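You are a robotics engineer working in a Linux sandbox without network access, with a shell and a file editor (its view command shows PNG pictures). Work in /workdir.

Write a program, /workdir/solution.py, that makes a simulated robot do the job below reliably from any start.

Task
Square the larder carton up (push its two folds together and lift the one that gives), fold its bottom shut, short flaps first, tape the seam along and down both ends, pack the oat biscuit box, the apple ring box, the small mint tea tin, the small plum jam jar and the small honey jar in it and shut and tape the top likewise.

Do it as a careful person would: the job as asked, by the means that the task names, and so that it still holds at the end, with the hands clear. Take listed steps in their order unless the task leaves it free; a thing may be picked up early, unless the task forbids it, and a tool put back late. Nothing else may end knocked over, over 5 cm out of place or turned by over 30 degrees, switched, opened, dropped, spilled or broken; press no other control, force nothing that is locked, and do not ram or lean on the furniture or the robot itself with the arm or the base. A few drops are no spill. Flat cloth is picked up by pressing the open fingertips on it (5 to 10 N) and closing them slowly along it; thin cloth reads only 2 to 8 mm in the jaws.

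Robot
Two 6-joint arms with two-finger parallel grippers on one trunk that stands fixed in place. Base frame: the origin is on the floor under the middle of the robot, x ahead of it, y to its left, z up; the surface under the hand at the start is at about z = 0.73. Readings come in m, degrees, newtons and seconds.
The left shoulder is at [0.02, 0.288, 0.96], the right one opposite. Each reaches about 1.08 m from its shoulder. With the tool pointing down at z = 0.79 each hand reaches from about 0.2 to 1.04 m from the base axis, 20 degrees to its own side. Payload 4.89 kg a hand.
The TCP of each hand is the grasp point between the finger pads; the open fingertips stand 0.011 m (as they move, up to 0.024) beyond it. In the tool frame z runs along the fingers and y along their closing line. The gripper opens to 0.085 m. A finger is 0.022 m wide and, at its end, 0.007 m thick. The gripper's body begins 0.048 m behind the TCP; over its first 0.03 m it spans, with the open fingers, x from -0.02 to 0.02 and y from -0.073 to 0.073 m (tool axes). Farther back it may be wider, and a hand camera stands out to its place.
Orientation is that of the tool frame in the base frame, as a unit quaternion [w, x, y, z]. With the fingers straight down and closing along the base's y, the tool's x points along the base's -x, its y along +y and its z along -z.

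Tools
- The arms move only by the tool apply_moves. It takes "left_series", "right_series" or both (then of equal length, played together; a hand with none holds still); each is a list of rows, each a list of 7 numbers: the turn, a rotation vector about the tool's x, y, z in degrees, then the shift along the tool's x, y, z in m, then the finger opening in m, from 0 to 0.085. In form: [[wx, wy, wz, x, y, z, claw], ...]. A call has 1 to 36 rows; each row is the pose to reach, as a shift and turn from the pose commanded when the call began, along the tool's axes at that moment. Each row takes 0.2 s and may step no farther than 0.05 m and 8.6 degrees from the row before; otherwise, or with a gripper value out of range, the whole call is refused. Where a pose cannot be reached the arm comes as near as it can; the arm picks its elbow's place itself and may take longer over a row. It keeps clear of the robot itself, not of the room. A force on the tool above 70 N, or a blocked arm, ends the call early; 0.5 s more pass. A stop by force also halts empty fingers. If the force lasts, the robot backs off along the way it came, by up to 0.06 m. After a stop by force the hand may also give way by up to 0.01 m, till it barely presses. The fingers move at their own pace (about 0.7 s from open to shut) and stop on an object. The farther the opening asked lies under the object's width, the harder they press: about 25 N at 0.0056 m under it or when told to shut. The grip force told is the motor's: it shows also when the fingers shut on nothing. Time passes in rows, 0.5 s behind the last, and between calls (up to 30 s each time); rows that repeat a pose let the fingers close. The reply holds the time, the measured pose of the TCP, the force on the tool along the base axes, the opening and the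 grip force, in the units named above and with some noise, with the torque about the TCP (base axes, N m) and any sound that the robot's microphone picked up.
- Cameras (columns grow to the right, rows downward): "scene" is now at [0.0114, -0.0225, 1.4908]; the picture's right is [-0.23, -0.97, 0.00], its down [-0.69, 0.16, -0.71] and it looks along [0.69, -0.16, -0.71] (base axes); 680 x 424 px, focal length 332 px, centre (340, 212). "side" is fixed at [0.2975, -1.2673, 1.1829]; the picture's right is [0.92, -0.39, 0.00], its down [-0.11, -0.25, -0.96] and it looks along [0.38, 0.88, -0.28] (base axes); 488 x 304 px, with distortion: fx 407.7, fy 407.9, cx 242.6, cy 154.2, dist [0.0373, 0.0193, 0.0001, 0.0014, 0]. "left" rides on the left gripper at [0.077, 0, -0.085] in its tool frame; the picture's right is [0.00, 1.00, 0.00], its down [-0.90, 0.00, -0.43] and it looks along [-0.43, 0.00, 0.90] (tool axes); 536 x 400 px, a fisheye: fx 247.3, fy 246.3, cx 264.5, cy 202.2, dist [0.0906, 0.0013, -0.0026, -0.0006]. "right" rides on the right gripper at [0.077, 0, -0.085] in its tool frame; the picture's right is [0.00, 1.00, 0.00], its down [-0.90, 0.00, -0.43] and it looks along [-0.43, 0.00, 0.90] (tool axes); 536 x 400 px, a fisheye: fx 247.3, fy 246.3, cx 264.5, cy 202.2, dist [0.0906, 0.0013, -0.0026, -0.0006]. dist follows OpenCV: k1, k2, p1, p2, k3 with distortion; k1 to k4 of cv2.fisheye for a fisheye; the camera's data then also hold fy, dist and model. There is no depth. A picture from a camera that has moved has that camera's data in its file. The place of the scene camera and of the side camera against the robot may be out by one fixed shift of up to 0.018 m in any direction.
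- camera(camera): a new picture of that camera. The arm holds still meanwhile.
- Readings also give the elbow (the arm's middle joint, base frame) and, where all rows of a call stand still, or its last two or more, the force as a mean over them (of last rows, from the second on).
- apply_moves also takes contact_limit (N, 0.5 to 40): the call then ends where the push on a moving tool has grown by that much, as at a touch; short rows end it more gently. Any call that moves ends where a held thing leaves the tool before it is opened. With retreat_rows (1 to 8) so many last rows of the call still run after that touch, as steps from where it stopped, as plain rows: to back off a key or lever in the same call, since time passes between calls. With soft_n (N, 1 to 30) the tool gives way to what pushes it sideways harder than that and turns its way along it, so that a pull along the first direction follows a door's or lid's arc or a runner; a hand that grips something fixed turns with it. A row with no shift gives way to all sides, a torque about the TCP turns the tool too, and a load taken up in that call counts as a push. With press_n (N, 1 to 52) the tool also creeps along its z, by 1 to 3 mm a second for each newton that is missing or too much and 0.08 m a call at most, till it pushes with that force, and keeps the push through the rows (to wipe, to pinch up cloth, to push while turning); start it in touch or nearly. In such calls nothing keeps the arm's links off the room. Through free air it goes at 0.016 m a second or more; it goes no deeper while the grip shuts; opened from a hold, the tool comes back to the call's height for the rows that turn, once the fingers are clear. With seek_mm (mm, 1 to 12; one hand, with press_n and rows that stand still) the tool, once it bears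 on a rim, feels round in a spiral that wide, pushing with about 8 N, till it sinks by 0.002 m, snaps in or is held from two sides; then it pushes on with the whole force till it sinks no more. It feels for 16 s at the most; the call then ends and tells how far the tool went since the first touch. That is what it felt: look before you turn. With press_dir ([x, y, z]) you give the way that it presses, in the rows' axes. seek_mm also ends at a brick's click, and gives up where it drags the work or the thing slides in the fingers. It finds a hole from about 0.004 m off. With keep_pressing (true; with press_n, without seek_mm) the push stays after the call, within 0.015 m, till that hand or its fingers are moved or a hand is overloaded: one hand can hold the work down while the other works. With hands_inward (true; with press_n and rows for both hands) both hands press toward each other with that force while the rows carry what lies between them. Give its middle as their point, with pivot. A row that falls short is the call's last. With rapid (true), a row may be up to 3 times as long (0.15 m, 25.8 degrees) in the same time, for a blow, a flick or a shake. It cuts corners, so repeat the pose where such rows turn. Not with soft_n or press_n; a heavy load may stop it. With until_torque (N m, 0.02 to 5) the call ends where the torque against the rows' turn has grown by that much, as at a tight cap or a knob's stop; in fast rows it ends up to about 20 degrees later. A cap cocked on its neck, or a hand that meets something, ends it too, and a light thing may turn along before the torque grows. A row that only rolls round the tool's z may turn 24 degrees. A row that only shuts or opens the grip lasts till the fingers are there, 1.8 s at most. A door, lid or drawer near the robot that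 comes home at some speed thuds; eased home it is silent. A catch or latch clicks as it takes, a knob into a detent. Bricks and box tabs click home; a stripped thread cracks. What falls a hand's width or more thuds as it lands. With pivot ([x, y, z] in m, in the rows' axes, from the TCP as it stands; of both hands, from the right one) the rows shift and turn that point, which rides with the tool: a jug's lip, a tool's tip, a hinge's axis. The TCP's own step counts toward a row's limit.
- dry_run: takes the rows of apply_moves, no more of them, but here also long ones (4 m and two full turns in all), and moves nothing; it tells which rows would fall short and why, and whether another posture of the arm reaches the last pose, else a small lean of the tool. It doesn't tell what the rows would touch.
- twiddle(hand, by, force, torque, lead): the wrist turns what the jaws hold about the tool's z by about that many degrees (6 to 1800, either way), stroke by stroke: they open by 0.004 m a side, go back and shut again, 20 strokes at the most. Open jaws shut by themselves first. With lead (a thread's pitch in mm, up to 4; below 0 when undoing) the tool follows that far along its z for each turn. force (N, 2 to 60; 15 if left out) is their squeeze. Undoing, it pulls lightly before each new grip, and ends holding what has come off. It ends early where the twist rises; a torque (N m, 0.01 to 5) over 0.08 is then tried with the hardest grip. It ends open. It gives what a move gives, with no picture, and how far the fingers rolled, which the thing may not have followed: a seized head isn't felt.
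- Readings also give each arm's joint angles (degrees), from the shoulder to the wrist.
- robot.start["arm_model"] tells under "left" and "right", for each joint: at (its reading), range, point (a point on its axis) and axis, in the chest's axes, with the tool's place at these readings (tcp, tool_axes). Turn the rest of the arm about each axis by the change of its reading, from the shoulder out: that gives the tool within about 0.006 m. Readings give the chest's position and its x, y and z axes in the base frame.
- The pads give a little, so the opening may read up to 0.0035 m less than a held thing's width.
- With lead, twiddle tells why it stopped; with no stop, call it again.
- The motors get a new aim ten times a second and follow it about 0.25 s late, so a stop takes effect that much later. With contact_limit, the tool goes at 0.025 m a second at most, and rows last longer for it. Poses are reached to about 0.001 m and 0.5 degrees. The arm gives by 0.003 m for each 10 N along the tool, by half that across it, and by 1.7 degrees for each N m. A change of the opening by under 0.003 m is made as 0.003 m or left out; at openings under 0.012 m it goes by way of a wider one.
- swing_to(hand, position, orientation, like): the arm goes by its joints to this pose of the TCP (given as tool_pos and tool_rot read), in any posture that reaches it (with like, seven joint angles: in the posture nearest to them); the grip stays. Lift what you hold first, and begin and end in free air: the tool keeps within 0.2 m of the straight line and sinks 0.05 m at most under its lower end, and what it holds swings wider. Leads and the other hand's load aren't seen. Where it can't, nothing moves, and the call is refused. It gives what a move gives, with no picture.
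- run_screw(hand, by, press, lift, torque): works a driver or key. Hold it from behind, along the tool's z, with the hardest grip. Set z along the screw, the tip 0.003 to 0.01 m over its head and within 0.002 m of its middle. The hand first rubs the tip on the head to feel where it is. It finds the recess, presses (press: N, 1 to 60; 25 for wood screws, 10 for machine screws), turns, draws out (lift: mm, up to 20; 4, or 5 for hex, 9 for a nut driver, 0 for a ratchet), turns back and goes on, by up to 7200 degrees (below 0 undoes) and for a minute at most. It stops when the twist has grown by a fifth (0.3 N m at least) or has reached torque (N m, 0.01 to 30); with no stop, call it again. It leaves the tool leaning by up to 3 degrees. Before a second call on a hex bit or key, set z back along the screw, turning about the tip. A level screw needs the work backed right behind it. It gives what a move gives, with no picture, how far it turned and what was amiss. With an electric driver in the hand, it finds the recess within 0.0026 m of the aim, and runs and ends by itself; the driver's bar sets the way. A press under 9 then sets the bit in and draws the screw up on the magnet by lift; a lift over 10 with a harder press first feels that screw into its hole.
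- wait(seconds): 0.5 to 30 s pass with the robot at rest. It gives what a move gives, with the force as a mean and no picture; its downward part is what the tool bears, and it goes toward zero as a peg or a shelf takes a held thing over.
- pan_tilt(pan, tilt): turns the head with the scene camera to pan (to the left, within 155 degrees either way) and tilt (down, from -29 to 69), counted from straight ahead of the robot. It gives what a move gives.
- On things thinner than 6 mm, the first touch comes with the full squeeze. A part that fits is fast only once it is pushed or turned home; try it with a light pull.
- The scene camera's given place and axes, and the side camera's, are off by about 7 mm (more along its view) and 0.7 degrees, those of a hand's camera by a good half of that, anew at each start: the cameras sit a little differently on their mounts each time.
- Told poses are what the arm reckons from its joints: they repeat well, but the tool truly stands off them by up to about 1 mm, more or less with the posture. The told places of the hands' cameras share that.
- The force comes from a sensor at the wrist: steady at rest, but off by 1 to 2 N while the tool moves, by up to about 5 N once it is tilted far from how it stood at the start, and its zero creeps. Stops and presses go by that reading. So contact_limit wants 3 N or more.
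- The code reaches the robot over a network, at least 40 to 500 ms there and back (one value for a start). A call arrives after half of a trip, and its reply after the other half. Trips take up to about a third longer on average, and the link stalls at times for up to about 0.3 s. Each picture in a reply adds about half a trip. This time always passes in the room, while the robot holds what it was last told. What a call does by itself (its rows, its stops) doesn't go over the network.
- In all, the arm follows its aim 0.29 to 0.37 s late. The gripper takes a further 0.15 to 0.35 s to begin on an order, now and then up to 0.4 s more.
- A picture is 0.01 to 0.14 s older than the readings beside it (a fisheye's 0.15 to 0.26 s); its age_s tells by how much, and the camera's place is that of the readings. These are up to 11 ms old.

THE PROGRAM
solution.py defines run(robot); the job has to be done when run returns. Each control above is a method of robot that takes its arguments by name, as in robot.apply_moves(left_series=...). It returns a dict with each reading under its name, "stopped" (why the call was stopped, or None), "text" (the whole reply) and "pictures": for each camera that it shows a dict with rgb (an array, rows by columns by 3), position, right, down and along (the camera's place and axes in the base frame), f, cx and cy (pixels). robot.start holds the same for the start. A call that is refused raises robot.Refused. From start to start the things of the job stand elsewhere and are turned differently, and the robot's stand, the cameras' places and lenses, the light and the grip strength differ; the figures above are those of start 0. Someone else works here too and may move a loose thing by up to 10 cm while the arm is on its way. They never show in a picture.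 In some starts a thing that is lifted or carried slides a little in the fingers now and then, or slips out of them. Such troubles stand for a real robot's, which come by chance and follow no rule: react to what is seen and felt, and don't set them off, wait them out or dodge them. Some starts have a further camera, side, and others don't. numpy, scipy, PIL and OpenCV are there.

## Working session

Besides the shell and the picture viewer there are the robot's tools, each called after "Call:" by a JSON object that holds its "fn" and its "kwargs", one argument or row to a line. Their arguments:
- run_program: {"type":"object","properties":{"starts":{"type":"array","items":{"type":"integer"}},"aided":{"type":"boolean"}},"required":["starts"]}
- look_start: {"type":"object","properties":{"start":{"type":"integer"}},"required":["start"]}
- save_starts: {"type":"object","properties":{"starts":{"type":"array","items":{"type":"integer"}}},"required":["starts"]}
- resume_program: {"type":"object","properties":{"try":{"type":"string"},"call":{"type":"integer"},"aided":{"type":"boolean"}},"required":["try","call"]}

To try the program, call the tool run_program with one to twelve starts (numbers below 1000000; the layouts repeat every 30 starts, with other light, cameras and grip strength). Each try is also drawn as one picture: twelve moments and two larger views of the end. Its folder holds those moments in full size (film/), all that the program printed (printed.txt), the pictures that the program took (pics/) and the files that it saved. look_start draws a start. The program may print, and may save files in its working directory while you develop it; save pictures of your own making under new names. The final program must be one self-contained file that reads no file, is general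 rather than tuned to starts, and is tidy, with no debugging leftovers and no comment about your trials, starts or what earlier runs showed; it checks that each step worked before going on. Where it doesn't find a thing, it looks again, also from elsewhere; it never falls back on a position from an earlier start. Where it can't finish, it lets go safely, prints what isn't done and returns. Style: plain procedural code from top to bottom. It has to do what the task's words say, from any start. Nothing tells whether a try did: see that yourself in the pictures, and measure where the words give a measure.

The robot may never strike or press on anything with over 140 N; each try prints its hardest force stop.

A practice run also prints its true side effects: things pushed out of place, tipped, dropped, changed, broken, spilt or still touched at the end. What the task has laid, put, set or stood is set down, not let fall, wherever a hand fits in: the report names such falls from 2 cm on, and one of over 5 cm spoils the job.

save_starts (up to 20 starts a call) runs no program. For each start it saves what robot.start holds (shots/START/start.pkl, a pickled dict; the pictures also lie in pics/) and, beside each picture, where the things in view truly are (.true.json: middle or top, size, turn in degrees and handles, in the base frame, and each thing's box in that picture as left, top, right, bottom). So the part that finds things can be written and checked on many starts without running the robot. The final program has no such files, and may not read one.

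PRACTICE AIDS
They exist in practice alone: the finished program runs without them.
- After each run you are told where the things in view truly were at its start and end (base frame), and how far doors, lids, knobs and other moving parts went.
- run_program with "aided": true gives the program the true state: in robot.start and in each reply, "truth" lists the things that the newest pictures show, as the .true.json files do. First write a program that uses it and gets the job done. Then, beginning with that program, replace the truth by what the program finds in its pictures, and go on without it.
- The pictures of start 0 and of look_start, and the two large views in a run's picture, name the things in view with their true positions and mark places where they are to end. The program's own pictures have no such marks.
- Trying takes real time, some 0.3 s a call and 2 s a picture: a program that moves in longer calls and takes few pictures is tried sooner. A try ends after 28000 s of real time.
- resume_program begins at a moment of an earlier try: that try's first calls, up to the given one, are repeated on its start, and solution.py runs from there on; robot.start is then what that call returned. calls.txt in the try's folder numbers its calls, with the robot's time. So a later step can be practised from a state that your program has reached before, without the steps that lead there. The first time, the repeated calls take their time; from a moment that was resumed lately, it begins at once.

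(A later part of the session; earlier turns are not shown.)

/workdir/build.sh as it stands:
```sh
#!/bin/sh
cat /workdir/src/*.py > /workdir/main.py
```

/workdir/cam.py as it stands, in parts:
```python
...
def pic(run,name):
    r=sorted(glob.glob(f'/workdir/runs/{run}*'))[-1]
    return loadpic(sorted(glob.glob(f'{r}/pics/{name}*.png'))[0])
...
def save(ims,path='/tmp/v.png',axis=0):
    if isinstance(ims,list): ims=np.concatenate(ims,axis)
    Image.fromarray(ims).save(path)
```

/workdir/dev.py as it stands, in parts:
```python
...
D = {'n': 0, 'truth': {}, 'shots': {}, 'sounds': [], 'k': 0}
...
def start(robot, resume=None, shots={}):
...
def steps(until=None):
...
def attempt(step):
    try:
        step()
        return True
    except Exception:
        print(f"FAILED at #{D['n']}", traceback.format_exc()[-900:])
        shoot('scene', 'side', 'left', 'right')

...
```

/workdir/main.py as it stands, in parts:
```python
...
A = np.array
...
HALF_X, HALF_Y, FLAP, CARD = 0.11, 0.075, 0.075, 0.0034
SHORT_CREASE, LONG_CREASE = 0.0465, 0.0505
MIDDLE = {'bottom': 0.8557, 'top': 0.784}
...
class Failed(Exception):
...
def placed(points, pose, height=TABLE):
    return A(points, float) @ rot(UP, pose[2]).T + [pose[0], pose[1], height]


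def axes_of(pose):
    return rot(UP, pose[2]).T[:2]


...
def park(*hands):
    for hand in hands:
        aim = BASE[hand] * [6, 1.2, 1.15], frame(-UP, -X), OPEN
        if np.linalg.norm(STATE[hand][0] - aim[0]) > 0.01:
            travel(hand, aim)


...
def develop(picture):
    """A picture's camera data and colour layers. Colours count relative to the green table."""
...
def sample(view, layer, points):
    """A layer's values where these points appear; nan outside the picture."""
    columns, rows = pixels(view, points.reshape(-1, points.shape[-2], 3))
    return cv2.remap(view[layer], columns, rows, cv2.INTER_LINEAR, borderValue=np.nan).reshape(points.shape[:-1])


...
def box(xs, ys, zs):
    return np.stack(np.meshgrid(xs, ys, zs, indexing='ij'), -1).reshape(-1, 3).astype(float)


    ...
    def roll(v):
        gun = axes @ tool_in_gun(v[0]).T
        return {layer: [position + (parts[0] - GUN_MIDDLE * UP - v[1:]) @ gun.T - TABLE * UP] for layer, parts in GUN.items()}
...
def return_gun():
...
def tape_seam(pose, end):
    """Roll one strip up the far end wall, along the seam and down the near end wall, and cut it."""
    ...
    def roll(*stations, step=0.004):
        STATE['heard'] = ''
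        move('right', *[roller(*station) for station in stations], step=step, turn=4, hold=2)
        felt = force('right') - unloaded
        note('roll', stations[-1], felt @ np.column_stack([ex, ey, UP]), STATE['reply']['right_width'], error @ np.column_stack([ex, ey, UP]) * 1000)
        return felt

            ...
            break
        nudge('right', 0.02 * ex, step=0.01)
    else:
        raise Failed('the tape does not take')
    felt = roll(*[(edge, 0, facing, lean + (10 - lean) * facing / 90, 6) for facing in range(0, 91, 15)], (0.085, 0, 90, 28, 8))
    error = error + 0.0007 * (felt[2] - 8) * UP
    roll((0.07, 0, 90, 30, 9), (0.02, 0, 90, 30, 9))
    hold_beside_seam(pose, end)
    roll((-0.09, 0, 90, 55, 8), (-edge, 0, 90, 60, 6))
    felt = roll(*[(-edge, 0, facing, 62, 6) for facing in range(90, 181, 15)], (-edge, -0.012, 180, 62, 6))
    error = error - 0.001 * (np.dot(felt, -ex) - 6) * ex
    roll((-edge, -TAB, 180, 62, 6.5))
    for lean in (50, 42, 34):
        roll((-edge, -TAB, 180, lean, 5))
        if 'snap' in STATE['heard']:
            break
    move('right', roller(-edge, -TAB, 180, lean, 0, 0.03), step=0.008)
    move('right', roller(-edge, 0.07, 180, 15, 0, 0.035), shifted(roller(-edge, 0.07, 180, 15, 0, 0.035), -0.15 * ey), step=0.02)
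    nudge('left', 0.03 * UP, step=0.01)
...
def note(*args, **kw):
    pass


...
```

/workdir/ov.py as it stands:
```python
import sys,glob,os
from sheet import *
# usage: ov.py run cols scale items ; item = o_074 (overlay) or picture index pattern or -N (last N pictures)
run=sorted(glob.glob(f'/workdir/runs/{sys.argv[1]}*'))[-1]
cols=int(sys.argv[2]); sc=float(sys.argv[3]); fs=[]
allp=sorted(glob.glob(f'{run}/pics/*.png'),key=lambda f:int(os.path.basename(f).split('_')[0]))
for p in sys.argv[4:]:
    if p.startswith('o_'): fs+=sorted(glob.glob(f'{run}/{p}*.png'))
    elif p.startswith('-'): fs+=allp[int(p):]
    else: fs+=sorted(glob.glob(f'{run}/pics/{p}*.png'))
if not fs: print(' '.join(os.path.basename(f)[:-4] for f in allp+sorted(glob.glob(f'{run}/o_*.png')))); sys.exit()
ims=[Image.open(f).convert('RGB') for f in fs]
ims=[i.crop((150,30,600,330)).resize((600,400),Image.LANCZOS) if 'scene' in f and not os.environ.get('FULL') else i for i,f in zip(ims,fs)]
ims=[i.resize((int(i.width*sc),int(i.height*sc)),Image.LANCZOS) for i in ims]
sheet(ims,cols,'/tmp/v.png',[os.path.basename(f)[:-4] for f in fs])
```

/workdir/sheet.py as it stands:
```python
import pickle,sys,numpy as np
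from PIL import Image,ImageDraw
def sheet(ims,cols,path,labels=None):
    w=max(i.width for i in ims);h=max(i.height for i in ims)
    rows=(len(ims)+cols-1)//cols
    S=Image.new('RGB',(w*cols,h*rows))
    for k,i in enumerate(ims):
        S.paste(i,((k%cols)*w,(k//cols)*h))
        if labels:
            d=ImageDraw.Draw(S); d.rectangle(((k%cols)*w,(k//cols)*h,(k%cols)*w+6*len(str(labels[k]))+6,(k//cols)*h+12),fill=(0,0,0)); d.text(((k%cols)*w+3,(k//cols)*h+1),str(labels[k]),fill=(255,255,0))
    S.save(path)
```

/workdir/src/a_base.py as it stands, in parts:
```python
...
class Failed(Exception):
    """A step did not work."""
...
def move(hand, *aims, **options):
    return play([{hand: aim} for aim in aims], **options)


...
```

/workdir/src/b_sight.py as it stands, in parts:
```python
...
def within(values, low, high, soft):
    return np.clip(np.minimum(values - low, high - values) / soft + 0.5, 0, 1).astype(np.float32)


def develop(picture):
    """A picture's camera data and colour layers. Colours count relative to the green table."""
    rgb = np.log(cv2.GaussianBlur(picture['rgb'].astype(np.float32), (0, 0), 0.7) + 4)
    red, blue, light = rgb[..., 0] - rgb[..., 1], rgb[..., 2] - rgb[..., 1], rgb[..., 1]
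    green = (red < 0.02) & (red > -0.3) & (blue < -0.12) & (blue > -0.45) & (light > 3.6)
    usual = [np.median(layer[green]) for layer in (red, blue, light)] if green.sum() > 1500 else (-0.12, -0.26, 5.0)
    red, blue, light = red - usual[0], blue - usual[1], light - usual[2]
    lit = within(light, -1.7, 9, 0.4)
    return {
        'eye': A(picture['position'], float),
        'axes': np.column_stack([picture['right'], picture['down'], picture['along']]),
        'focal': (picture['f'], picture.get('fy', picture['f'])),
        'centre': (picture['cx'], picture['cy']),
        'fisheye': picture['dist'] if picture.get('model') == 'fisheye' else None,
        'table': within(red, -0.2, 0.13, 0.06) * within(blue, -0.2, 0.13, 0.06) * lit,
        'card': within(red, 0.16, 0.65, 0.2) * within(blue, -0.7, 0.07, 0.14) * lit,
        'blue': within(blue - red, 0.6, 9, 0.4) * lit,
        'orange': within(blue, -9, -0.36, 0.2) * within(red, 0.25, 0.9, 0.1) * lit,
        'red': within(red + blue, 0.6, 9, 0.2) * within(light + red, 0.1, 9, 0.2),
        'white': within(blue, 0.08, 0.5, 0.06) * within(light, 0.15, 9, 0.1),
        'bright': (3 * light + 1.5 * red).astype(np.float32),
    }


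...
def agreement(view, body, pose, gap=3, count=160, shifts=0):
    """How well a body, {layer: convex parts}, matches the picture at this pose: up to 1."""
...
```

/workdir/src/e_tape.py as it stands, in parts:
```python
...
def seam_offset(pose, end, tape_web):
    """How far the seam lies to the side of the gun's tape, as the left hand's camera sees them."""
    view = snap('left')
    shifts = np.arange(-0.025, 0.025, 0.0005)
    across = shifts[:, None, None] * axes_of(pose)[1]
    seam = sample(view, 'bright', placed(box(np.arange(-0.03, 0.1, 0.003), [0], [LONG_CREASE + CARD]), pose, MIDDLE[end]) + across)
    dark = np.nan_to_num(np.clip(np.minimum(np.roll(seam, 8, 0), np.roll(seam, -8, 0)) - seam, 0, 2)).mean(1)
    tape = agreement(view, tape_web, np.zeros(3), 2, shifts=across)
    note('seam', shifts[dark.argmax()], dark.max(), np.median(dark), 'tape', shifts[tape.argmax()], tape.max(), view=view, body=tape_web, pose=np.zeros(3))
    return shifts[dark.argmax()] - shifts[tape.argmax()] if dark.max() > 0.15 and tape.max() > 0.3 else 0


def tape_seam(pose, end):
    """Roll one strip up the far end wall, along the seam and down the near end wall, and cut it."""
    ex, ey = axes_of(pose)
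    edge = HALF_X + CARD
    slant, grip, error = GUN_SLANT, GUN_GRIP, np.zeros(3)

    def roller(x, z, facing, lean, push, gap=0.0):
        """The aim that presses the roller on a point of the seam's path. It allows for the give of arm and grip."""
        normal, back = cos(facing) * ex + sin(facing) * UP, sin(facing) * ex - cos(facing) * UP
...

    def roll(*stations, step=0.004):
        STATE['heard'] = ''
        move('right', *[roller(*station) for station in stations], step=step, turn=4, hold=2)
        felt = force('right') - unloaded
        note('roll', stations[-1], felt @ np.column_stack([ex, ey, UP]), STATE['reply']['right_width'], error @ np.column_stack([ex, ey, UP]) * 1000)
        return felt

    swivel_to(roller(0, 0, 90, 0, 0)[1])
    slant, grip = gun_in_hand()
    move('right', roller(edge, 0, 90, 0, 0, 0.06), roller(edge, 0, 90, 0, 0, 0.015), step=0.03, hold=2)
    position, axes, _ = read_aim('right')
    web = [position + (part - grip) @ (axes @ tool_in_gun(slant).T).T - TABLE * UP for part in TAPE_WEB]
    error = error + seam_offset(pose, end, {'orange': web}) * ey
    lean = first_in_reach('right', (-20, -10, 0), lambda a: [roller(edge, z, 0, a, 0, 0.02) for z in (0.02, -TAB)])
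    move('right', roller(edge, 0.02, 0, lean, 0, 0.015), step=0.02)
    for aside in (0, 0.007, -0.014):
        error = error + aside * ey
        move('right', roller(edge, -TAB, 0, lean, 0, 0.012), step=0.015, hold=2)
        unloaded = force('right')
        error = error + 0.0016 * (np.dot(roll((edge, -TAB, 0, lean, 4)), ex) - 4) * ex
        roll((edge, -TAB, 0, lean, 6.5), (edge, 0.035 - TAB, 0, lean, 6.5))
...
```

```bash
cd /workdir && python3 ov.py 047 3 1; python3 ov.py 047 3 1 o_103 o_115 o_148; python3 - <<'EOF'
from PIL import Image
im=Image.open('/tmp/v.png'); a=Image.open('/workdir/runs/047_start0/o_115_seam.png').crop((170,200,370,400)).resize((600,600),Image.LANCZOS)
import glob
f=sorted(glob.glob('/workdir/runs/047_start0/film/*'))
W=Image.new('RGB',(im.width,im.height+400)); W.paste(im,(0,0)); W.paste(a.crop((0,150,600,550)),(0,im.height))
for i,g in enumerate(f[-2:]): W.paste(Image.open(g).crop((70,0,570,400)),(600+500*i,im.height))
W.save('/tmp/v.png')
EOF
```

```text
131_right 137_scene 139_right 141_right 146_right 151_right 153_left 167_scene 168_left 182_right 191_right o_096_carton o_103_carton o_105_gun o_109_in_hand o_113_in_hand o_115_seam o_140_in_hand o_148_carton
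```

View /tmp/v.png

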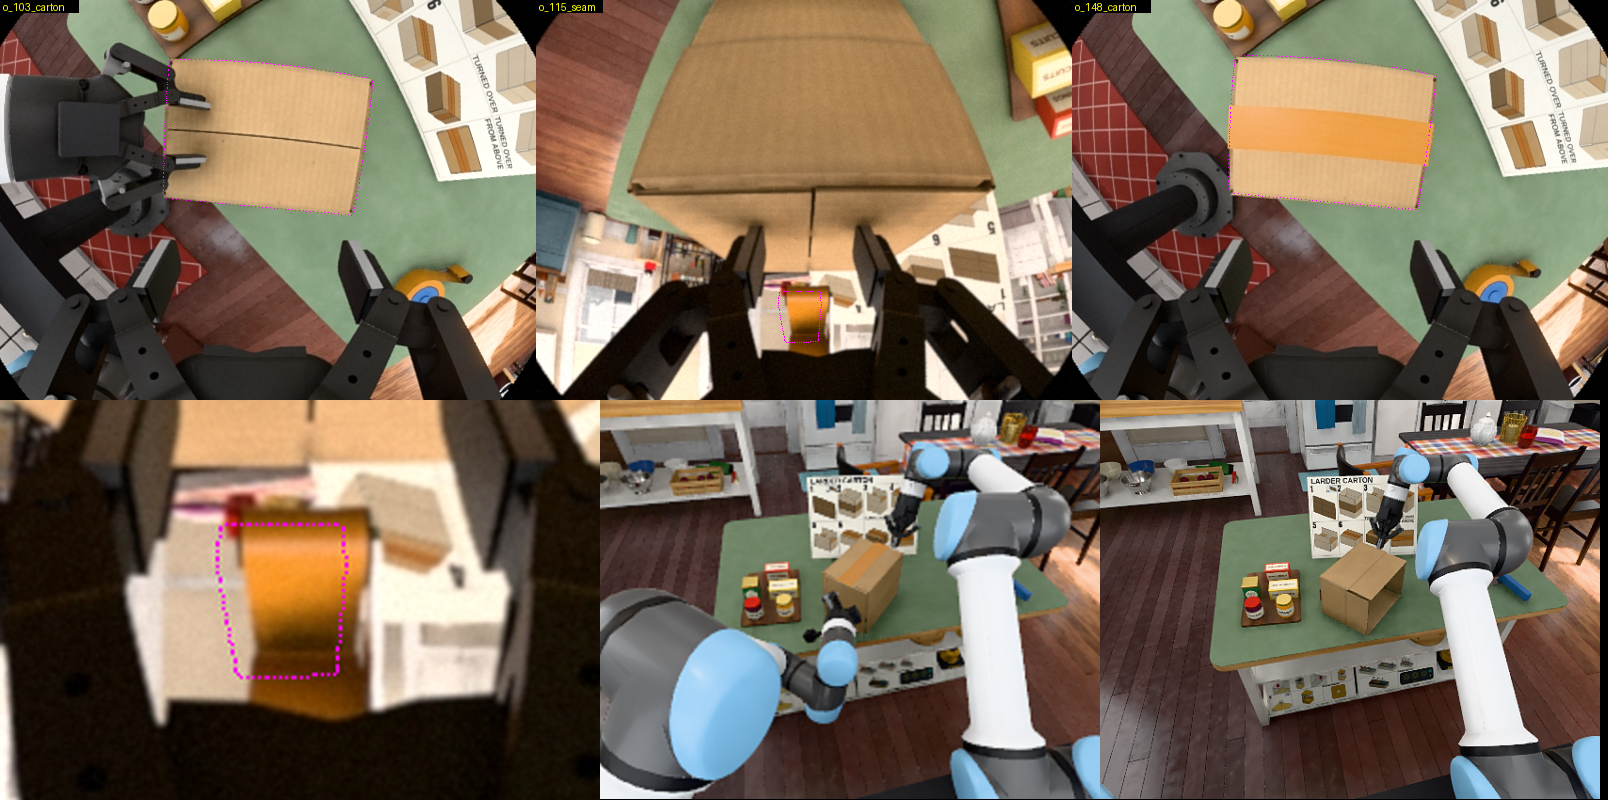

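```bash
cd /workdir && python3 - <<'EOF'
import numpy as np, cv2
from cam import pic
def layers(c):
    rgb = np.log(cv2.GaussianBlur(c['rgb'].astype(np.float32), (0, 0), 0.7) + 4)
    red, blue, light = rgb[..., 0] - rgb[..., 1], rgb[..., 2] - rgb[..., 1], rgb[..., 1]
    green = (red < 0.02) & (red > -0.3) & (blue < -0.12) & (blue > -0.45) & (light > 3.6)
    u = [np.median(l[green]) for l in (red, blue, light)]
    return np.dstack([red-u[0], blue-u[1], light-u[2]])
np.set_printoptions(precision=2, suppress=True, linewidth=200)
L=layers(pic('047','153'))
print('web', [L[r,272] for r in range(288,350,8)]); print('card', L[120,272], L[230,290])
L=layers(pic('047','191')); print('tape', [L[135,c] for c in range(170,350,40)], 'card', L[90,250])
L=layers(pic('028','199')); print('tape', L[90,270], L[60,270], 'card', L[90,200])
L=layers(pic('042','153')); print('roll', [L[r,272] for r in range(278,322,8)])
s=open('src/e_tape.py').read()
s=s.replace("""    roll((-0.09, 0, 90, 55, 8), (-edge, 0, 90, 60, 6))
    felt = roll(*[(-edge, 0, facing, 62, 6) for facing in range(90, 181, 15)], (-edge, -0.012, 180, 62, 6))
""","""    roll((-0.09, 0, 90, 55, 8), (-edge - 0.015, 0, 90, 62, 5))
    felt = roll((-edge, -0.003, 180, 62, 0, 0.005), (-edge, -0.006, 180, 62, 4), (-edge, -0.016, 180, 62, 6))
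""")
open('src/e_tape.py','w').write(s)
EOF
./build.sh; cat > solution.py <<'EOF'
import sys
sys.path.insert(0, '/workdir')
import dev
from main import *

def run(robot):
    kw = dev.start(robot, ('047', 111), shots={'hanging': ['scene'], 'pinch': ['scene'], 'grip': ['scene'], 'set': ['scene', 'right']})
    def rest():
        tape_seam(kw['pose'], 'bottom'); park('left'); return_gun()
    if not dev.attempt(rest): return
    dev.D['k'] += 1
    dev.steps('fold top')
EOF
```

```text
web [array([ 0.62, -1.27, -0.87], dtype=float32), array([ 0.52, -0.5 , -0.13], dtype=float32), array([ 0.54, -0.75,  0.  ], dtype=float32), array([ 0.57, -1.13, -0.08], dtype=float32), array([ 0.57, -1.64, -0.43], dtype=float32), array([ 0.62, -2.01, -1.21], dtype=float32), array([ 0.73, -1.96, -1.29], dtype=float32), array([ 0.72, -2.31, -1.05], dtype=float32)]
card [ 0.33 -0.13 -0.16] [ 0.35 -0.12 -0.07]
tape [array([ 0.5 , -0.32,  0.07], dtype=float32), array([ 0.5 , -0.34,  0.07], dtype=float32), array([ 0.52, -0.47,  0.05], dtype=float32), array([ 0.54, -0.53,  0.01], dtype=float32), array([ 0.54, -0.57, -0.  ], dtype=float32)] card [ 0.34 -0.08  0.18]
tape [ 0.54 -0.63 -0.04] [ 0.53 -0.66 -0.16] card [ 0.34 -0.1   0.13]
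roll [array([ 0.6 , -1.84, -0.5 ], dtype=float32), array([ 0.56, -1.11, -0.22], dtype=float32), array([ 0.49, -0.32, -0.02], dtype=float32), array([ 0.44, -0.24,  0.08], dtype=float32), array([ 0.49, -0.44,  0.03], dtype=float32), array([ 0.48, -0.31,  0.03], dtype=float32)]
```

Call:
{"fn": "resume_program", "kwargs": {
  "try": "047_start0",
  "call": 111,
  "aided": true
}}

```text
start 0: the program ran to its end; ended at 456 s after 38 calls; force stops 0; side effects: none; picture: runs/048_start0/film.png
truly, at the start (base frame, m): larder carton middle [0.722, -0.264, 0.732], turned -80.0 degrees; oat biscuit box middle [0.826, 0.016, 0.761], turned -95.0 degrees; larder carton inside top [0.678, -0.272, 0.808], turned -80.0 degrees; apple ring box middle [0.918, 0.03, 0.765], turned -95.0 degrees; small mint tea tin middle [0.835, 0.12, 0.774], turned -95.0 degrees; small plum jam jar middle [0.744, 0.114, 0.771], turned -95.0 degrees; small honey jar middle [0.736, 0.018, 0.771], turned -95.0 degrees; larder carton back bottom flap middle [0.661, -0.427, 0.741], turned to 0.0 degrees (shut 90.0, open 0.0); larder carton back wall middle [0.748, -0.411, 0.741], turned to 178.0 degrees (shut 90.0, open 0.0); larder carton right bottom flap middle [0.671, -0.461, 0.734], turned to -0.0 degrees (shut 90.0, open 0.0); larder carton front bottom flap middle [0.635, -0.279, 0.732], turned to 0.0 degrees (shut 90.0, open 0.0); larder carton left bottom flap middle [0.632, -0.244, 0.738], turned to 0.0 degrees (shut 90.0, open 0.0); larder carton right wall middle [0.755, -0.446, 0.734], turned to 2.0 degrees (shut 90.0, open 0.0); larder carton left wall middle [0.716, -0.229, 0.738], turned to 2.0 degrees (shut 90.0, open 0.0); larder carton back top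 flap middle [0.836, -0.396, 0.741], turned to 0.0 degrees (shut 90.0, open 0.0); larder carton right top flap middle [0.838, -0.431, 0.734], turned to -0.0 degrees (shut 90.0, open 0.0)
truly, at the end (base frame, m): larder carton middle [0.799, -0.176, 0.856], turned 147.0 degrees; oat biscuit box middle [0.826, 0.016, 0.761], turned -95.0 degrees; larder carton inside top [0.757, -0.24, 0.901], turned 147.0 degrees; apple ring box middle [0.918, 0.03, 0.765], turned -95.0 degrees; small mint tea tin middle [0.835, 0.12, 0.774], turned -95.0 degrees; small plum jam jar middle [0.744, 0.114, 0.771], turned -95.0 degrees; small honey jar middle [0.736, 0.018, 0.771], turned -95.0 degrees; larder carton back bottom flap middle [0.736, -0.273, 0.907], turned to 90.2 degrees (shut 90.0, open 0.0); larder carton right bottom flap middle [0.696, -0.2, 0.903], turned to 90.0 degrees (shut 90.0, open 0.0); larder carton front bottom flap middle [0.778, -0.208, 0.907], turned to 90.3 degrees (shut 90.0, open 0.0); larder carton left bottom flap middle [0.819, -0.281, 0.903], turned to 90.0 degrees (shut 90.0, open 0.0); larder carton back wall middle [0.715, -0.305, 0.856], turned to 90.1 degrees (shut 90.0, open 0.0); larder carton right wall middle [0.664, -0.179, 0.856], turned to 89.9 degrees (shut 90.0, open 0.0); larder carton left wall middle [0.851, -0.302, 0.856], turned to 89.9 degrees (shut 90.0, open 0.0); larder carton back top flap middle [0.715, -0.305, 0.768], turned to 0.0 degrees (shut 90.0, open 0.0); larder carton right top flap middle [0.664, -0.179, 0.772], turned to -0.0 degrees (shut 90.0, open 0.0)
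truly, parts that move: larder carton back bottom flap turns from 90 (shut) to 0 (open) degrees: 0 at the start, 0 to 90.3 on the way, 90.2 at the end; larder carton back wall turns from 90 (shut) to 0 (open) degrees: 178 at the start, 90.1 to 178 on the way, 90.1 at the end; larder carton right bottom flap turns from 90 (shut) to 0 (open) degrees: -0 at the start, -0 to 90 on the way, 90 at the end; larder carton front bottom flap turns from 90 (shut) to 0 (open) degrees: 0 at the start, 0 to 90.3 on the way, 90.3 at the end; larder carton left bottom flap turns from 90 (shut) to 0 (open) degrees: 0 at the start, 0 to 90 on the way, 90 at the end; larder carton right wall turns from 90 (shut) to 0 (open) degrees: 2 at the start, 2 to 89.9 on the way, 89.9 at the end; larder carton left wall turns from 90 (shut) to 0 (open) degrees: 2 at the start, 2 to 89.9 on the way, 89.9 at the end; larder carton back top flap turns from 90 (shut) to 0 (open) degrees: 0 at the start, 0 to 1.8 on the way, 0 at the end
  #113 335s in hand: 42.6 [-52.7 -16.1 -3.8] 0.7636 
  #115 341s seam: 0.007 0.3133 0.004005 tape 0.009 0.3479 
     truth blue tape gun [0.848, -0.353, 1.079] -103.0
  #118 348s roll: (0.1134 -0.058 0 -20 4) [4.7 -0.1005 -0.3] 0.0221 [0 -2.0 0] 
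  #119 352s roll: (0.1134 -0.023 0 -20 6.5) [6.3 -0.2984 -0.7] 0.0224 [1.1 -2.0 0]  heard: rip, rip
  #121 366s roll: (0.085 0 90 28 8) [1.4 -0.9074 7.1] 0.0221 [1.1 -2.0 0]  heard: rip | rip
  #122 370s roll: (0.02 0 90 30 9) [1.3 -1.1 8.6] 0.0221 [1.1 -2.0 -0.63]  heard: rip, rip
  #123 STOP stopped in row 4 (left hand): the held thing left the tool; the commanded pose is now the measured one
  #126 381s carton held: 13.5 [-0.3 1.2 12.5] 
  #128 395s roll: (-0.1284 0 90 62 5) [-0.0503 -2.3 0.5] 0.0221 [1.1 -2.0 -0.63]  heard: rip, rip, rip, rip, rip | rip, rip
  #129 398s roll: (-0.1134 -0.016 180 62 6) [-15.5 -2.9 17.1] 0.0221 [1.1 -2.0 -0.63] 
  #130 402s roll: (-0.1134 -0.058 180 62 6.5) [-15.0 -1.1 16.8] 0.0317 [-8.4 -2.0 -0.63] 
  #131 405s roll: (-0.1134 -0.058 180 50 5) [0.2264 -1.6 0.3] 0.0221 [-8.4 -2.0 -0.63] 
  #132 408s roll: (-0.1134 -0.058 180 42 5) [0.0825 -1.3 0] 0.0221 [-8.4 -2.0 -0.63] 
  #133 410s roll: (-0.1134 -0.058 180 34 5) [0.2952 -1.4 0.1] 0.0221 [-8.4 -2.0 -0.63] 
  #138 424s in hand: 32.5 [-53.7 -15.5 -6.3] 0.7214  heard: snap
  #142 446s gun down: [-1.0 0.4 -2.0] 
== tip over (call 144, 449s, cpu 2)
  #146 455s carton: [0.756 -0.2395 -34.0] 0.7657 
     truth bbf=90 btf=0 bw=90 fbf=90 lbf=90 lw=90 rbf=90 rtf=-0 rw=90 [0.799, -0.176, 0.856] 147.0 90
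FAILED at #146 Traceback (most recent call last):
  File "/workdir/dev.py", line 95, in attempt
    step()
    ~~~~^^
  File "/workdir/main.py", line 667, in tip_over
    travel(hand, clamp(0, 0.03, 0.02, lean)[hand])
    ~~~~~~^^^^^^^^^^^^^^^^^^^^^^^^^^^^^^^^^^^^^^^^
  File "/workdir/main.py", line 230, in travel
    start, end = raised(hand, STATE[hand], height), raised(hand, aim, height)
                                                    ~~~~~~^^^^^^^^^^^^^^^^^^^
  File "/workdir/main.py", line 225, in raised
    return first_in_reach(hand, (shifted(aim, lift + pull * home) for pull in np.arange(0, 0.3, 0.01)), lambda a: [a])
  File "/workdir/main.py", line 151, in first_in_reach
    raise Failed(f'the {hand} hand cannot reach')
main.Failed: the right hand cannot reach

     truth bbf=90 btf=0 bw=90 fbf=90 lbf=90 lw=90 rbf=90 rtf=-0 rw=90 [0.799, -0.176, 0.856] 147.0 90
```

```bash
cd /workdir && python3 - <<'EOF'
s=open('src/e_tape.py').read()
s=s.replace("""    felt = roll((-edge, -0.003, 180, 62, 0, 0.005), (-edge, -0.006, 180, 62, 4), (-edge, -0.016, 180, 62, 6))
""","""    felt = roll((-edge, -0.014, 180, 62, 0, 0.008), (-edge, -0.019, 180, 62, 5), (-edge, -0.024, 180, 62, 6))
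""")
s=s.replace("""        move('right', *[roller(*station) for station in stations], step=step, turn=4, hold=2)
""","""        if move('right', *[roller(*station) for station in stations], step=0.004, turn=4, hold=2, touch=15):
            raise Failed('the tape gun is caught on the carton')
""").replace("def roll(*stations, step=0.004):","def roll(*stations):")
open('src/e_tape.py','w').write(s)
s=open('src/b_sight.py').read()
s=s.replace("""        'red': within""","""        'tape': within(blue, -9, -0.22, 0.1) * within(red, 0.4, 1.2, 0.1),
        'red': within""")
open('src/b_sight.py','w').write(s)
s=open('src/e_tape.py').read()
s=s.replace("{'orange': web}","{'tape': web}")
open('src/e_tape.py','w').write(s)
EOF
./build.sh
```

```text
(no output)
```

Call:
{"fn": "resume_program", "kwargs": {
  "try": "047_start0",
  "call": 111,
  "aided": true
}}

```text
start 0: the program ran to its end; ended at 371 s after 20 calls; force stops 0; side effects: lp carton back bottom is still touched; lp carton front bottom is still touched; lp gun is still touched; picture: runs/049_start0/film.png
truly, at the start (base frame, m): larder carton middle [0.722, -0.264, 0.732], turned -80.0 degrees; oat biscuit box middle [0.826, 0.016, 0.761], turned -95.0 degrees; larder carton inside top [0.678, -0.272, 0.808], turned -80.0 degrees; apple ring box middle [0.918, 0.03, 0.765], turned -95.0 degrees; small mint tea tin middle [0.835, 0.12, 0.774], turned -95.0 degrees; small plum jam jar middle [0.744, 0.114, 0.771], turned -95.0 degrees; small honey jar middle [0.736, 0.018, 0.771], turned -95.0 degrees; larder carton back bottom flap middle [0.661, -0.427, 0.741], turned to 0.0 degrees (shut 90.0, open 0.0); larder carton back wall middle [0.748, -0.411, 0.741], turned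 to 178.0 degrees (shut 90.0, open 0.0); larder carton right bottom flap middle [0.671, -0.461, 0.734], turned to -0.0 degrees (shut 90.0, open 0.0); larder carton front bottom flap middle [0.635, -0.279, 0.732], turned to 0.0 degrees (shut 90.0, open 0.0); larder carton left bottom flap middle [0.632, -0.244, 0.738], turned to 0.0 degrees (shut 90.0, open 0.0); larder carton right wall middle [0.755, -0.446, 0.734], turned to 2.0 degrees (shut 90.0, open 0.0); larder carton left wall middle [0.716, -0.229, 0.738], turned to 2.0 degrees (shut 90.0, open 0.0); larder carton back top flap middle [0.836, -0.396, 0.741], turned to 0.0 degrees (shut 90.0, open 0.0); larder carton right top flap middle [0.838, -0.431, 0.734], turned to -0.0 degrees (shut 90.0, open 0.0)
truly, at the end (base frame, m): larder carton middle [0.785, -0.182, 0.856], turned 135.0 degrees; oat biscuit box middle [0.826, 0.016, 0.761], turned -95.0 degrees; larder carton inside top [0.731, -0.236, 0.901], turned 135.0 degrees; apple ring box middle [0.918, 0.03, 0.765], turned -95.0 degrees; small mint tea tin middle [0.835, 0.12, 0.774], turned -95.0 degrees; small plum jam jar middle [0.744, 0.114, 0.771], turned -95.0 degrees; small honey jar middle [0.736, 0.018, 0.771], turned -95.0 degrees; larder carton right bottom flap middle [0.679, -0.184, 0.903], turned to 90.0 degrees (shut 90.0, open 0.0); larder carton right wall middle [0.652, -0.157, 0.856], turned to 89.8 degrees (shut 90.0, open 0.0); blue tape gun middle [0.863, -0.428, 1.008], turned 134.0 degrees; larder carton back bottom flap middle [0.703, -0.263, 0.907], turned to 90.3 degrees (shut 90.0, open 0.0); larder carton front bottom flap middle [0.758, -0.209, 0.907], turned to 90.3 degrees (shut 90.0, open 0.0); larder carton back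 wall middle [0.676, -0.29, 0.856], turned to 90.2 degrees (shut 90.0, open 0.0); larder carton left bottom flap middle [0.782, -0.288, 0.903], turned to 90.0 degrees (shut 90.0, open 0.0); larder carton right top flap middle [0.652, -0.156, 0.772], turned to -0.0 degrees (shut 90.0, open 0.0); larder carton back top flap middle [0.677, -0.289, 0.768], turned to 1.3 degrees (shut 90.0, open 0.0)
truly, parts that move: larder carton back bottom flap turns from 90 (shut) to 0 (open) degrees: 0 at the start, 0 to 90.3 on the way, 90.3 at the end; larder carton back wall turns from 90 (shut) to 0 (open) degrees: 178 at the start, 90.1 to 178 on the way, 90.2 at the end; larder carton right bottom flap turns from 90 (shut) to 0 (open) degrees: -0 at the start, -0 to 90 on the way, 90 at the end; larder carton front bottom flap turns from 90 (shut) to 0 (open) degrees: 0 at the start, 0 to 90.3 on the way, 90.3 at the end; larder carton left bottom flap turns from 90 (shut) to 0 (open) degrees: 0 at the start, 0 to 90 on the way, 90 at the end; larder carton right wall turns from 90 (shut) to 0 (open) degrees: 2 at the start, 2 to 89.9 on the way, 89.8 at the end; larder carton left wall turns from 90 (shut) to 0 (open) degrees: 2 at the start, 2 to 2 on the way, 2 at the end; larder carton back top flap turns from 90 (shut) to 0 (open) degrees: 0 at the start, 0 to 1.4 on the way, 1.3 at the end
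  #113 335s in hand: 42.6 [-52.8 -16.2 -3.7] 0.7659 
  #115 341s seam: -0.025 0.3208 0.003726 tape 0.0085 0.3854 
     truth blue tape gun [0.847, -0.352, 1.079] -23.0
  #118 348s roll: (0.1134 -0.058 0 -20 4) [4.7 0.1122 -0.2] 0.0221 [-0 -33.5 0] 
  #119 352s roll: (0.1134 -0.023 0 -20 6.5) [6.2 -0.1582 -1.1] 0.0224 [1.2 -33.5 0] 
  #122 357s roll: (0.1134 -0.058 0 -20 4) [3.7 0.1035 -0.5] 0.0221 [1.2 -26.5 0] 
  #123 360s roll: (0.1134 -0.023 0 -20 6.5) [5.7 0.1209 -0.9] 0.0224 [0.7739 -26.5 0] 
  #126 366s roll: (0.1134 -0.058 0 -20 4) [4.5 0.4639 0.2] 0.0221 [0.7739 -40.5 0] 
  #127 369s roll: (0.1134 -0.023 0 -20 6.5) [5.9 0.1221 -0.7] 0.0224 [1.6 -40.5 0] 
FAILED at #128 Traceback (most recent call last):
  File "/workdir/dev.py", line 95, in attempt
    step()
    ~~~~^^
  File "solution.py", line 9, in rest
    tape_seam(kw['pose'], 'bottom'); park('left'); return_gun()
    ~~~~~~~~~^^^^^^^^^^^^^^^^^^^^^^
  File "/workdir/main.py", line 947, in tape_seam
    raise Failed('the tape does not take')
main.Failed: the tape does not take

     truth bbf=90 btf=1 bw=90 fbf=90 lbf=90 rbf=90 rtf=-0 rw=90 [0.785, -0.182, 0.856] 135.0 90
```

```bash
cd /workdir && cat > t_left.py <<'EOF'
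from cam import pic, save
import dev
from main import *
import main as M
ims=[]
for run,name,pose in (('047','153',[0.73,-0.2373,-45.5]),('049','153',[0.73,-0.2373,-45.5]),('042','153',[0.744,-0.221,-47]),('042','155',[0.744,-0.221,-47])):
    view = M.develop(pic(run,name)); pose=A(pose)
    shifts = np.arange(-0.03, 0.03, 0.0005)
    across = shifts[:, None, None] * axes_of(pose)[1]
    seam = sample(view, 'bright', placed(box(np.arange(-0.105, 0.105, 0.003), [0], [LONG_CREASE + CARD]), pose, MIDDLE['bottom']) + across)
    ridge = np.nan_to_num(np.clip(np.minimum(seam[:-16], seam[16:]) - seam[8:-8], 0, 1))
    d=ridge.mean(1); print(run, shifts[8:-8][d.argmax()], d.max(), np.sort(d[np.abs(np.arange(len(d))-d.argmax())>8])[-1], np.median(ridge,1).max())
    ims.append(cv2.resize(np.hstack([np.clip(seam[8:-8]*40+160,0,255), ridge*255]).astype(np.uint8),None,fx=3,fy=3,interpolation=cv2.INTER_NEAREST))
save(ims,axis=1)
EOF
python3 t_left.py
```

```text
047 0.0065000000000000335 0.54097676 0.103365384 0.42574605
049 -0.010499999999999982 0.0047145896 0.0041784365 0.0
042 0.0010000000000000286 0.7361436 0.08369972 0.8500136
042 0.0010000000000000286 0.67978835 0.07529533 0.80111355
```

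View /tmp/v.png

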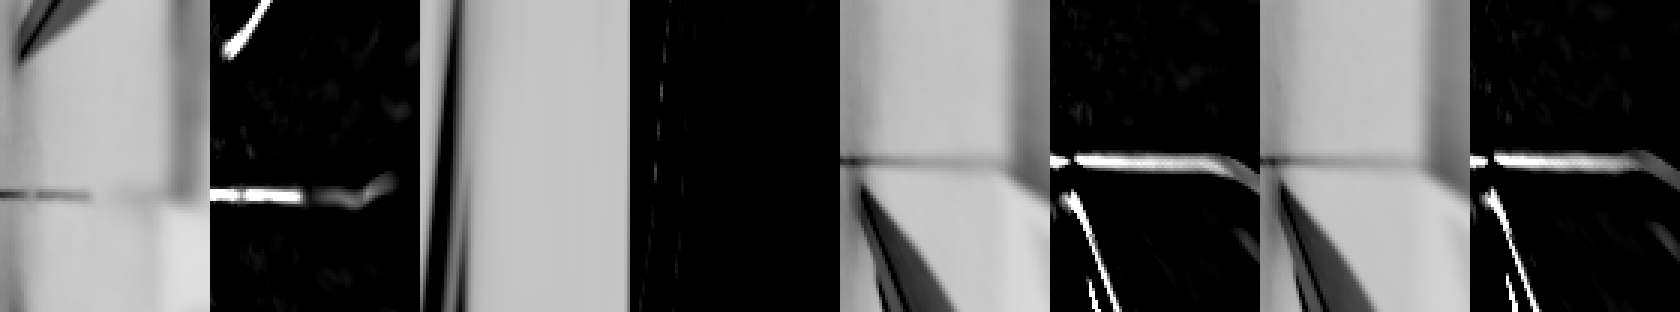

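```bash
cd /workdir && python3 - <<'EOF'
s=open('src/e_tape.py').read()
a=s.index("    shifts = np.arange(-0.025"); b=s.index("def tape_seam")
s=s[:a]+'''    shifts = np.arange(-0.024, 0.024, 0.0005)
    across = shifts[:, None, None] * axes_of(pose)[1]
    line = placed(box(np.arange(-0.1, 0.03, 0.003), [0], [LONG_CREASE + CARD]), pose, MIDDLE[end])
    right, seam, left = (sample(view, 'bright', line + across + aside * axes_of(pose)[1]) for aside in (-0.004, 0, 0.004))
    dark = np.nan_to_num(np.clip(np.minimum(left, right) - seam, 0, 1)).mean(1)
    tape = agreement(view, tape_web, np.zeros(3), 2, shifts=across)
    note('seam', shifts[dark.argmax()], dark.max(), 'tape', shifts[tape.argmax()], tape.max(), view=view, body=tape_web, pose=np.zeros(3))
    return shifts[dark.argmax()] - shifts[tape.argmax()] if dark.max() > 0.25 and tape.max() > 0.25 else 0


'''+s[b:]
open('src/e_tape.py','w').write(s)
EOF
./build.sh
```

```text
(no output)
```

Call:
{"fn": "resume_program", "kwargs": {
  "try": "047_start0",
  "call": 111,
  "aided": true
}}

```text
start 0: the program ran to its end; ended at 726 s after 130 calls; force stops 0; side effects: none; picture: runs/050_start0/film.png
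truly, at the start (base frame, m): larder carton middle [0.722, -0.264, 0.732], turned -80.0 degrees; oat biscuit box middle [0.826, 0.016, 0.761], turned -95.0 degrees; larder carton inside top [0.678, -0.272, 0.808], turned -80.0 degrees; apple ring box middle [0.918, 0.03, 0.765], turned -95.0 degrees; small mint tea tin middle [0.835, 0.12, 0.774], turned -95.0 degrees; small plum jam jar middle [0.744, 0.114, 0.771], turned -95.0 degrees; small honey jar middle [0.736, 0.018, 0.771], turned -95.0 degrees; larder carton back bottom flap middle [0.661, -0.427, 0.741], turned to 0.0 degrees (shut 90.0, open 0.0); larder carton back wall middle [0.748, -0.411, 0.741], turned to 178.0 degrees (shut 90.0, open 0.0); larder carton right bottom flap middle [0.671, -0.461, 0.734], turned to -0.0 degrees (shut 90.0, open 0.0); larder carton front bottom flap middle [0.635, -0.279, 0.732], turned to 0.0 degrees (shut 90.0, open 0.0); larder carton left bottom flap middle [0.632, -0.244, 0.738], turned to 0.0 degrees (shut 90.0, open 0.0); larder carton right wall middle [0.755, -0.446, 0.734], turned to 2.0 degrees (shut 90.0, open 0.0); larder carton left wall middle [0.716, -0.229, 0.738], turned to 2.0 degrees (shut 90.0, open 0.0); larder carton back top flap middle [0.836, -0.396, 0.741], turned to 0.0 degrees (shut 90.0, open 0.0); larder carton right top flap middle [0.838, -0.431, 0.734], turned to -0.0 degrees (shut 90.0, open 0.0)
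truly, at the end (base frame, m): larder carton middle [0.798, -0.19, 0.782], turned -45.0 degrees; larder carton inside top [0.744, -0.244, 0.738], turned -45.0 degrees; small mint tea tin middle [0.833, 0.025, 0.774], turned -95.0 degrees; small plum jam jar middle [0.744, 0.114, 0.771], turned -95.0 degrees; small honey jar middle [0.736, 0.018, 0.771], turned -95.0 degrees; larder goods board middle [0.83, 0.058, 0.735], turned -95.0 degrees; larder carton front top flap middle [0.798, -0.191, 0.871], turned to 1.1 degrees (shut 90.0, open 0.0); sprouter tray board middle [0.9, 0.049, 0.5], turned -90.0 degrees; larder carton left wall middle [0.665, -0.165, 0.782], turned to 89.9 degrees (shut 90.0, open 0.0); larder carton left top flap middle [0.665, -0.165, 0.867], turned to 0.0 degrees (shut 90.0, open 0.0); larder carton left bottom flap middle [0.692, -0.192, 0.736], turned to 89.8 degrees (shut 90.0, open 0.0); larder carton front bottom flap middle [0.771, -0.217, 0.732], turned to 90.2 degrees (shut 90.0, open 0.0); larder carton back bottom flap middle [0.716, -0.271, 0.732], turned to 90.2 degrees (shut 90.0, open 0.0); larder carton back wall middle [0.689, -0.298, 0.782], turned to 90.1 degrees (shut 90.0, open 0.0); larder carton right wall middle [0.822, -0.324, 0.782], turned to 89.9 degrees (shut 90.0, open 0.0); larder carton back top flap middle [0.689, -0.299, 0.871], turned to -0.6 degrees (shut 90.0, open 0.0)
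truly, parts that move: larder carton back bottom flap turns from 90 (shut) to 0 (open) degrees: 0 at the start, 0 to 90.3 on the way, 90.2 at the end; larder carton back wall turns from 90 (shut) to 0 (open) degrees: 178 at the start, 90.1 to 178 on the way, 90.1 at the end; larder carton right bottom flap turns from 90 (shut) to 0 (open) degrees: -0 at the start, -0 to 90 on the way, 89.8 at the end; larder carton front bottom flap turns from 90 (shut) to 0 (open) degrees: 0 at the start, 0 to 90.3 on the way, 90.2 at the end; larder carton left bottom flap turns from 90 (shut) to 0 (open) degrees: 0 at the start, 0 to 90 on the way, 89.8 at the end; larder carton right wall turns from 90 (shut) to 0 (open) degrees: 2 at the start, 2 to 89.9 on the way, 89.9 at the end; larder carton left wall turns from 90 (shut) to 0 (open) degrees: 2 at the start, 2 to 89.9 on the way, 89.9 at the end; larder carton back top flap turns from 90 (shut) to 0 (open) degrees: 0 at the start, -7.5 to 1.4 on the way, -0.6 at the end
-0.19, 0.782] -45.0 90
== pack apple ring box (call 190, 598s, cpu 8)
  #193 609s carton: [0.7417 -0.2454 -45.8] 0.9281 
     truth bbf=90 btf=-1 bw=90 ftf=1 ltf=0 lw=90 rbf=90 rtf=-0 rw=90 [0.798, -0.19, 0.782] -45.0 90
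  #195 614s goods: {apple:((0.9151 0.0284 84.1) 0.01 0.97), plum :((0.7443 0.1138 1.8) 0.01 1.0), mint :((0.8345 0.1178 -5.9) 0.01 0.98), honey:((0.7354 0.0183 -2.2) 0.01 0.94)} 
  #199 630s close look: apple ring box [0.923 0.0411 87.3] [0.0079 0.0127 3.1] 0.5897 
     truth apple ring box [0.918, 0.03, 0.765] -95.0
  #202 637s grip: 0.0439 24.0 
     truth bbf=90 fbf=90 ftf=1 lbf=90 ltf=0 lw=90 rbf=90 rtf=-0 rw=90 [0.798, -0.19, 0.782] -45.0 90
  #213 666s close look: apple ring box [0.6591 -0.0594 83.1] [-0 -0 0.0899] 0.8811 
     truth apple ring box [0.66, -0.058, 0.755] -96.0
  #216 673s grip: 0.0446 24.0 
     truth bbf=90 btf=-1 bw=90 fbf=90 ftf=1 lbf=90 ltf=0 lw=90 rtf=-0 [0.798, -0.19, 0.782] -45.0 90
  #222 690s set: apple ring box True [-0.001 -0.0014 0.002] [-0.2 -0.9 -0.2] 
     truth bbf=90 btf=-1 bw=90 fbf=90 ftf=1 lbf=90 ltf=0 lw=90 rbf=90 rtf=-0 [0.798, -0.19, 0.782] -45.0 90
== pack mint tea tin (call 227, 697s, cpu 13)
  #229 702s carton: [0.7419 -0.2454 -45.7] 0.9265 
     truth bbf=90 btf=-1 bw=90 ftf=1 ltf=0 lw=90 rbf=90 rtf=-0 rw=90 [0.798, -0.19, 0.782] -45.0 90
  #231 707s goods: {plum :((0.7443 0.1142 -1.6) 0.01 1.0), mint :((0.8345 0.1185 -5.9) 0.01 0.98), honey:((0.735 0.0187 5.2) 0.01 0.94)} 
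  #234 719s close look: mint tea tin [0.8333 0.1207 -6.5] [-0.0013 0.0023 -0.5962] 0.9349 
     truth small mint tea tin [0.835, 0.12, 0.774] -95.0
  #237 726s grip: 0.0432 0.1 
     truth bbf=90 btf=-1 bw=90 fbf=90 ftf=1 lbf=90 ltf=0 lw=90 rtf=-0 [0.798, -0.19, 0.782] -45.0 90
FAILED at #238 Traceback (most recent call last):
  File "/workdir/dev.py", line 95, in attempt
    step()
    ~~~~^^
  File "/workdir/main.py", line 1145, in <lambda>
    *[('pack ' + name, lambda i=i: pack(list(GOODS)[i:])) for i, name in enumerate(GOODS)],
                                   ~~~~^^^^^^^^^^^^^^^^^
  File "/workdir/main.py", line 1122, in pack
    put_in_carton(name, *pick('right', name, goods, packing_leans(name)))
                         ~~~~^^^^^^^^^^^^^^^^^^^^^^^^^^^^^^^^^^^^^^^^^^^
  File "/workdir/main.py", line 1056, in pick
    raise Failed(f'the {name} is not in the jaws')
main.Failed: the mint tea tin is not in the jaws

     truth bbf=90 btf=-1 bw=90 fbf=90 ftf=1 lbf=90 ltf=0 lw=90 rtf=-0 [0.798, -0.19, 0.782] -45.0 90
```

```bash
cd /workdir && grep -v truth runs/050_start0/printed.txt | cut -c1-210 | head -36; python3 ov.py 050 3 1 | fold -w 200; python3 ov.py 050 3 1 o_199 o_213 o_229 o_234 -2
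```

```text
  #113 335s in hand: 42.6 [-52.8 -16.2 -3.7] 0.7659 
  #115 341s seam: 0.0065 0.7127 tape 0.0085 0.4324 
  #118 348s roll: (0.1134 -0.058 0 -20 4) [4.5 0.2512 -0.4] 0.0221 [0 -2.0 0] 
  #119 352s roll: (0.1134 -0.023 0 -20 6.5) [5.5 0.0483 -0.9] 0.0224 [0.7244 -2.0 0]  heard: rip, rip
  #121 366s roll: (0.085 0 90 28 8) [0.3703 -1.9 7.5] 0.0221 [0.7244 -2.0 0]  heard: rip | rip
  #122 370s roll: (0.02 0 90 30 9) [1.2 -1.5 8.8] 0.0221 [0.7244 -2.0 -0.35]  heard: rip, rip
  #123 STOP stopped in row 4 (left hand): the held thing left the tool; the commanded pose is now the measured one
  #126 381s carton held: 13.9 [-0.7 0.8 13.0] 
  #128 395s roll: (-0.1284 0 90 62 5) [-0.2642 -2.1 1.4] 0.0221 [0.7244 -2.0 -0.35]  heard: rip, rip, rip, rip, rip | rip, rip
  #129 399s roll: (-0.1134 -0.024 180 62 6) [-10.1 -1.7 2.4] 0.0231 [0.7244 -2.0 -0.35]  heard: rip
  #130 402s roll: (-0.1134 -0.058 180 62 6.5) [-6.7 -2.3 2.3] 0.0231 [-3.4 -2.0 -0.35]  heard: rip
  #131 405s roll: (-0.1134 -0.058 180 50 5) [-4.7 -1.8 1.1] 0.0231 [-3.4 -2.0 -0.35] 
  #132 408s roll: (-0.1134 -0.058 180 42 5) [-5.6 -1.5 0.8] 0.0231 [-3.4 -2.0 -0.35]  heard: snap
  #137 422s in hand: 43.5 [-52.1 -14.2 -6.7] 0.659 
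  #141 444s gun down: [-1.3 0.7 -3.2] 
== tip over (call 143, 448s, cpu 2)
  #145 453s carton: [0.7318 -0.2357 -45.5] 0.7329 
  #150 476s clamp: -0.004 5.8 
  #151 477s clamp: -0.006 10.6 
  #152 484s turned: [-8.0 7.2 -0.5] [7.3 -6.2 -1.5] 
== stand upright (call 155, 494s, cpu 3)
  #158 506s carton: [0.7555 -0.2093 -47.2 88.5] 0.8937 
  #162 522s pinch: 0.004 [-2.5 2.2 11.4] 
  #165 537s hanging: [-0.4 0 -1.5] 
== pack oat biscuit box (call 169, 543s, cpu 3)
  #171 548s carton: [0.7415 -0.2454 -45.7] 0.9293 
  #173 552s goods: {apple:((0.9152 0.0286 84.3) 0.01 0.96), plum :((0.7446 0.114 -1.1) 0.01 1.0), oat b:((0.8243 0.0167 83.9) 0.01 1.0), mint :((0.8349 0.1179 -5.4) 0.01 0.99), honey:((0.7355 0.0188 3.7) 0.01 0
  #176 567s close look: oat biscuit box [0.8262 0.0197 83.6] [0.0019 0.003 -0.3002] 1.0 
  #179 574s grip: 0.0472 15.8 
  #185 592s set: oat biscuit box True [-0.0016 -0.0021 0.0003] [-0.4 0.1 -0.3] 
== pack apple ring box (call 190, 598s, cpu 8)
  #193 609s carton: [0.7417 -0.2454 -45.8] 0.9281 
  #195 614s goods: {apple:((0.9151 0.0284 84.1) 0.01 0.97), plum :((0.7443 0.1138 1.8) 0.01 1.0), mint :((0.8345 0.1178 -5.9) 0.01 0.98), honey:((0.7354 0.0183 -2.2) 0.01 0.94)} 
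  #199 630s close look: apple ring box [0.923 0.0411 87.3] [0.0079 0.0127 3.1] 0.5897 
  #202 637s grip: 0.0439 24.0 
  #213 666s close look: apple ring box [0.6591 -0.0594 83.1] [-0 -0 0.0899] 0.8811 
153_right 155_left 181_right 190_right 205_right 211_scene 214_scene 219_right 221_right 225_right 229_scene 235_scene 236_right 242_right 244_right 247_scene 249_left 253_scene 261_right 263_right 26
8_scene 274_scene 275_right 280_right 282_right 285_right 289_scene 290_scene 291_left 292_right o_113_in_hand o_115_seam o_137_in_hand o_145_carton o_158_carton o_171_carton o_176_close_look o_193_ca
rton o_199_close_look o_213_close_look o_229_carton o_234_close_look
```

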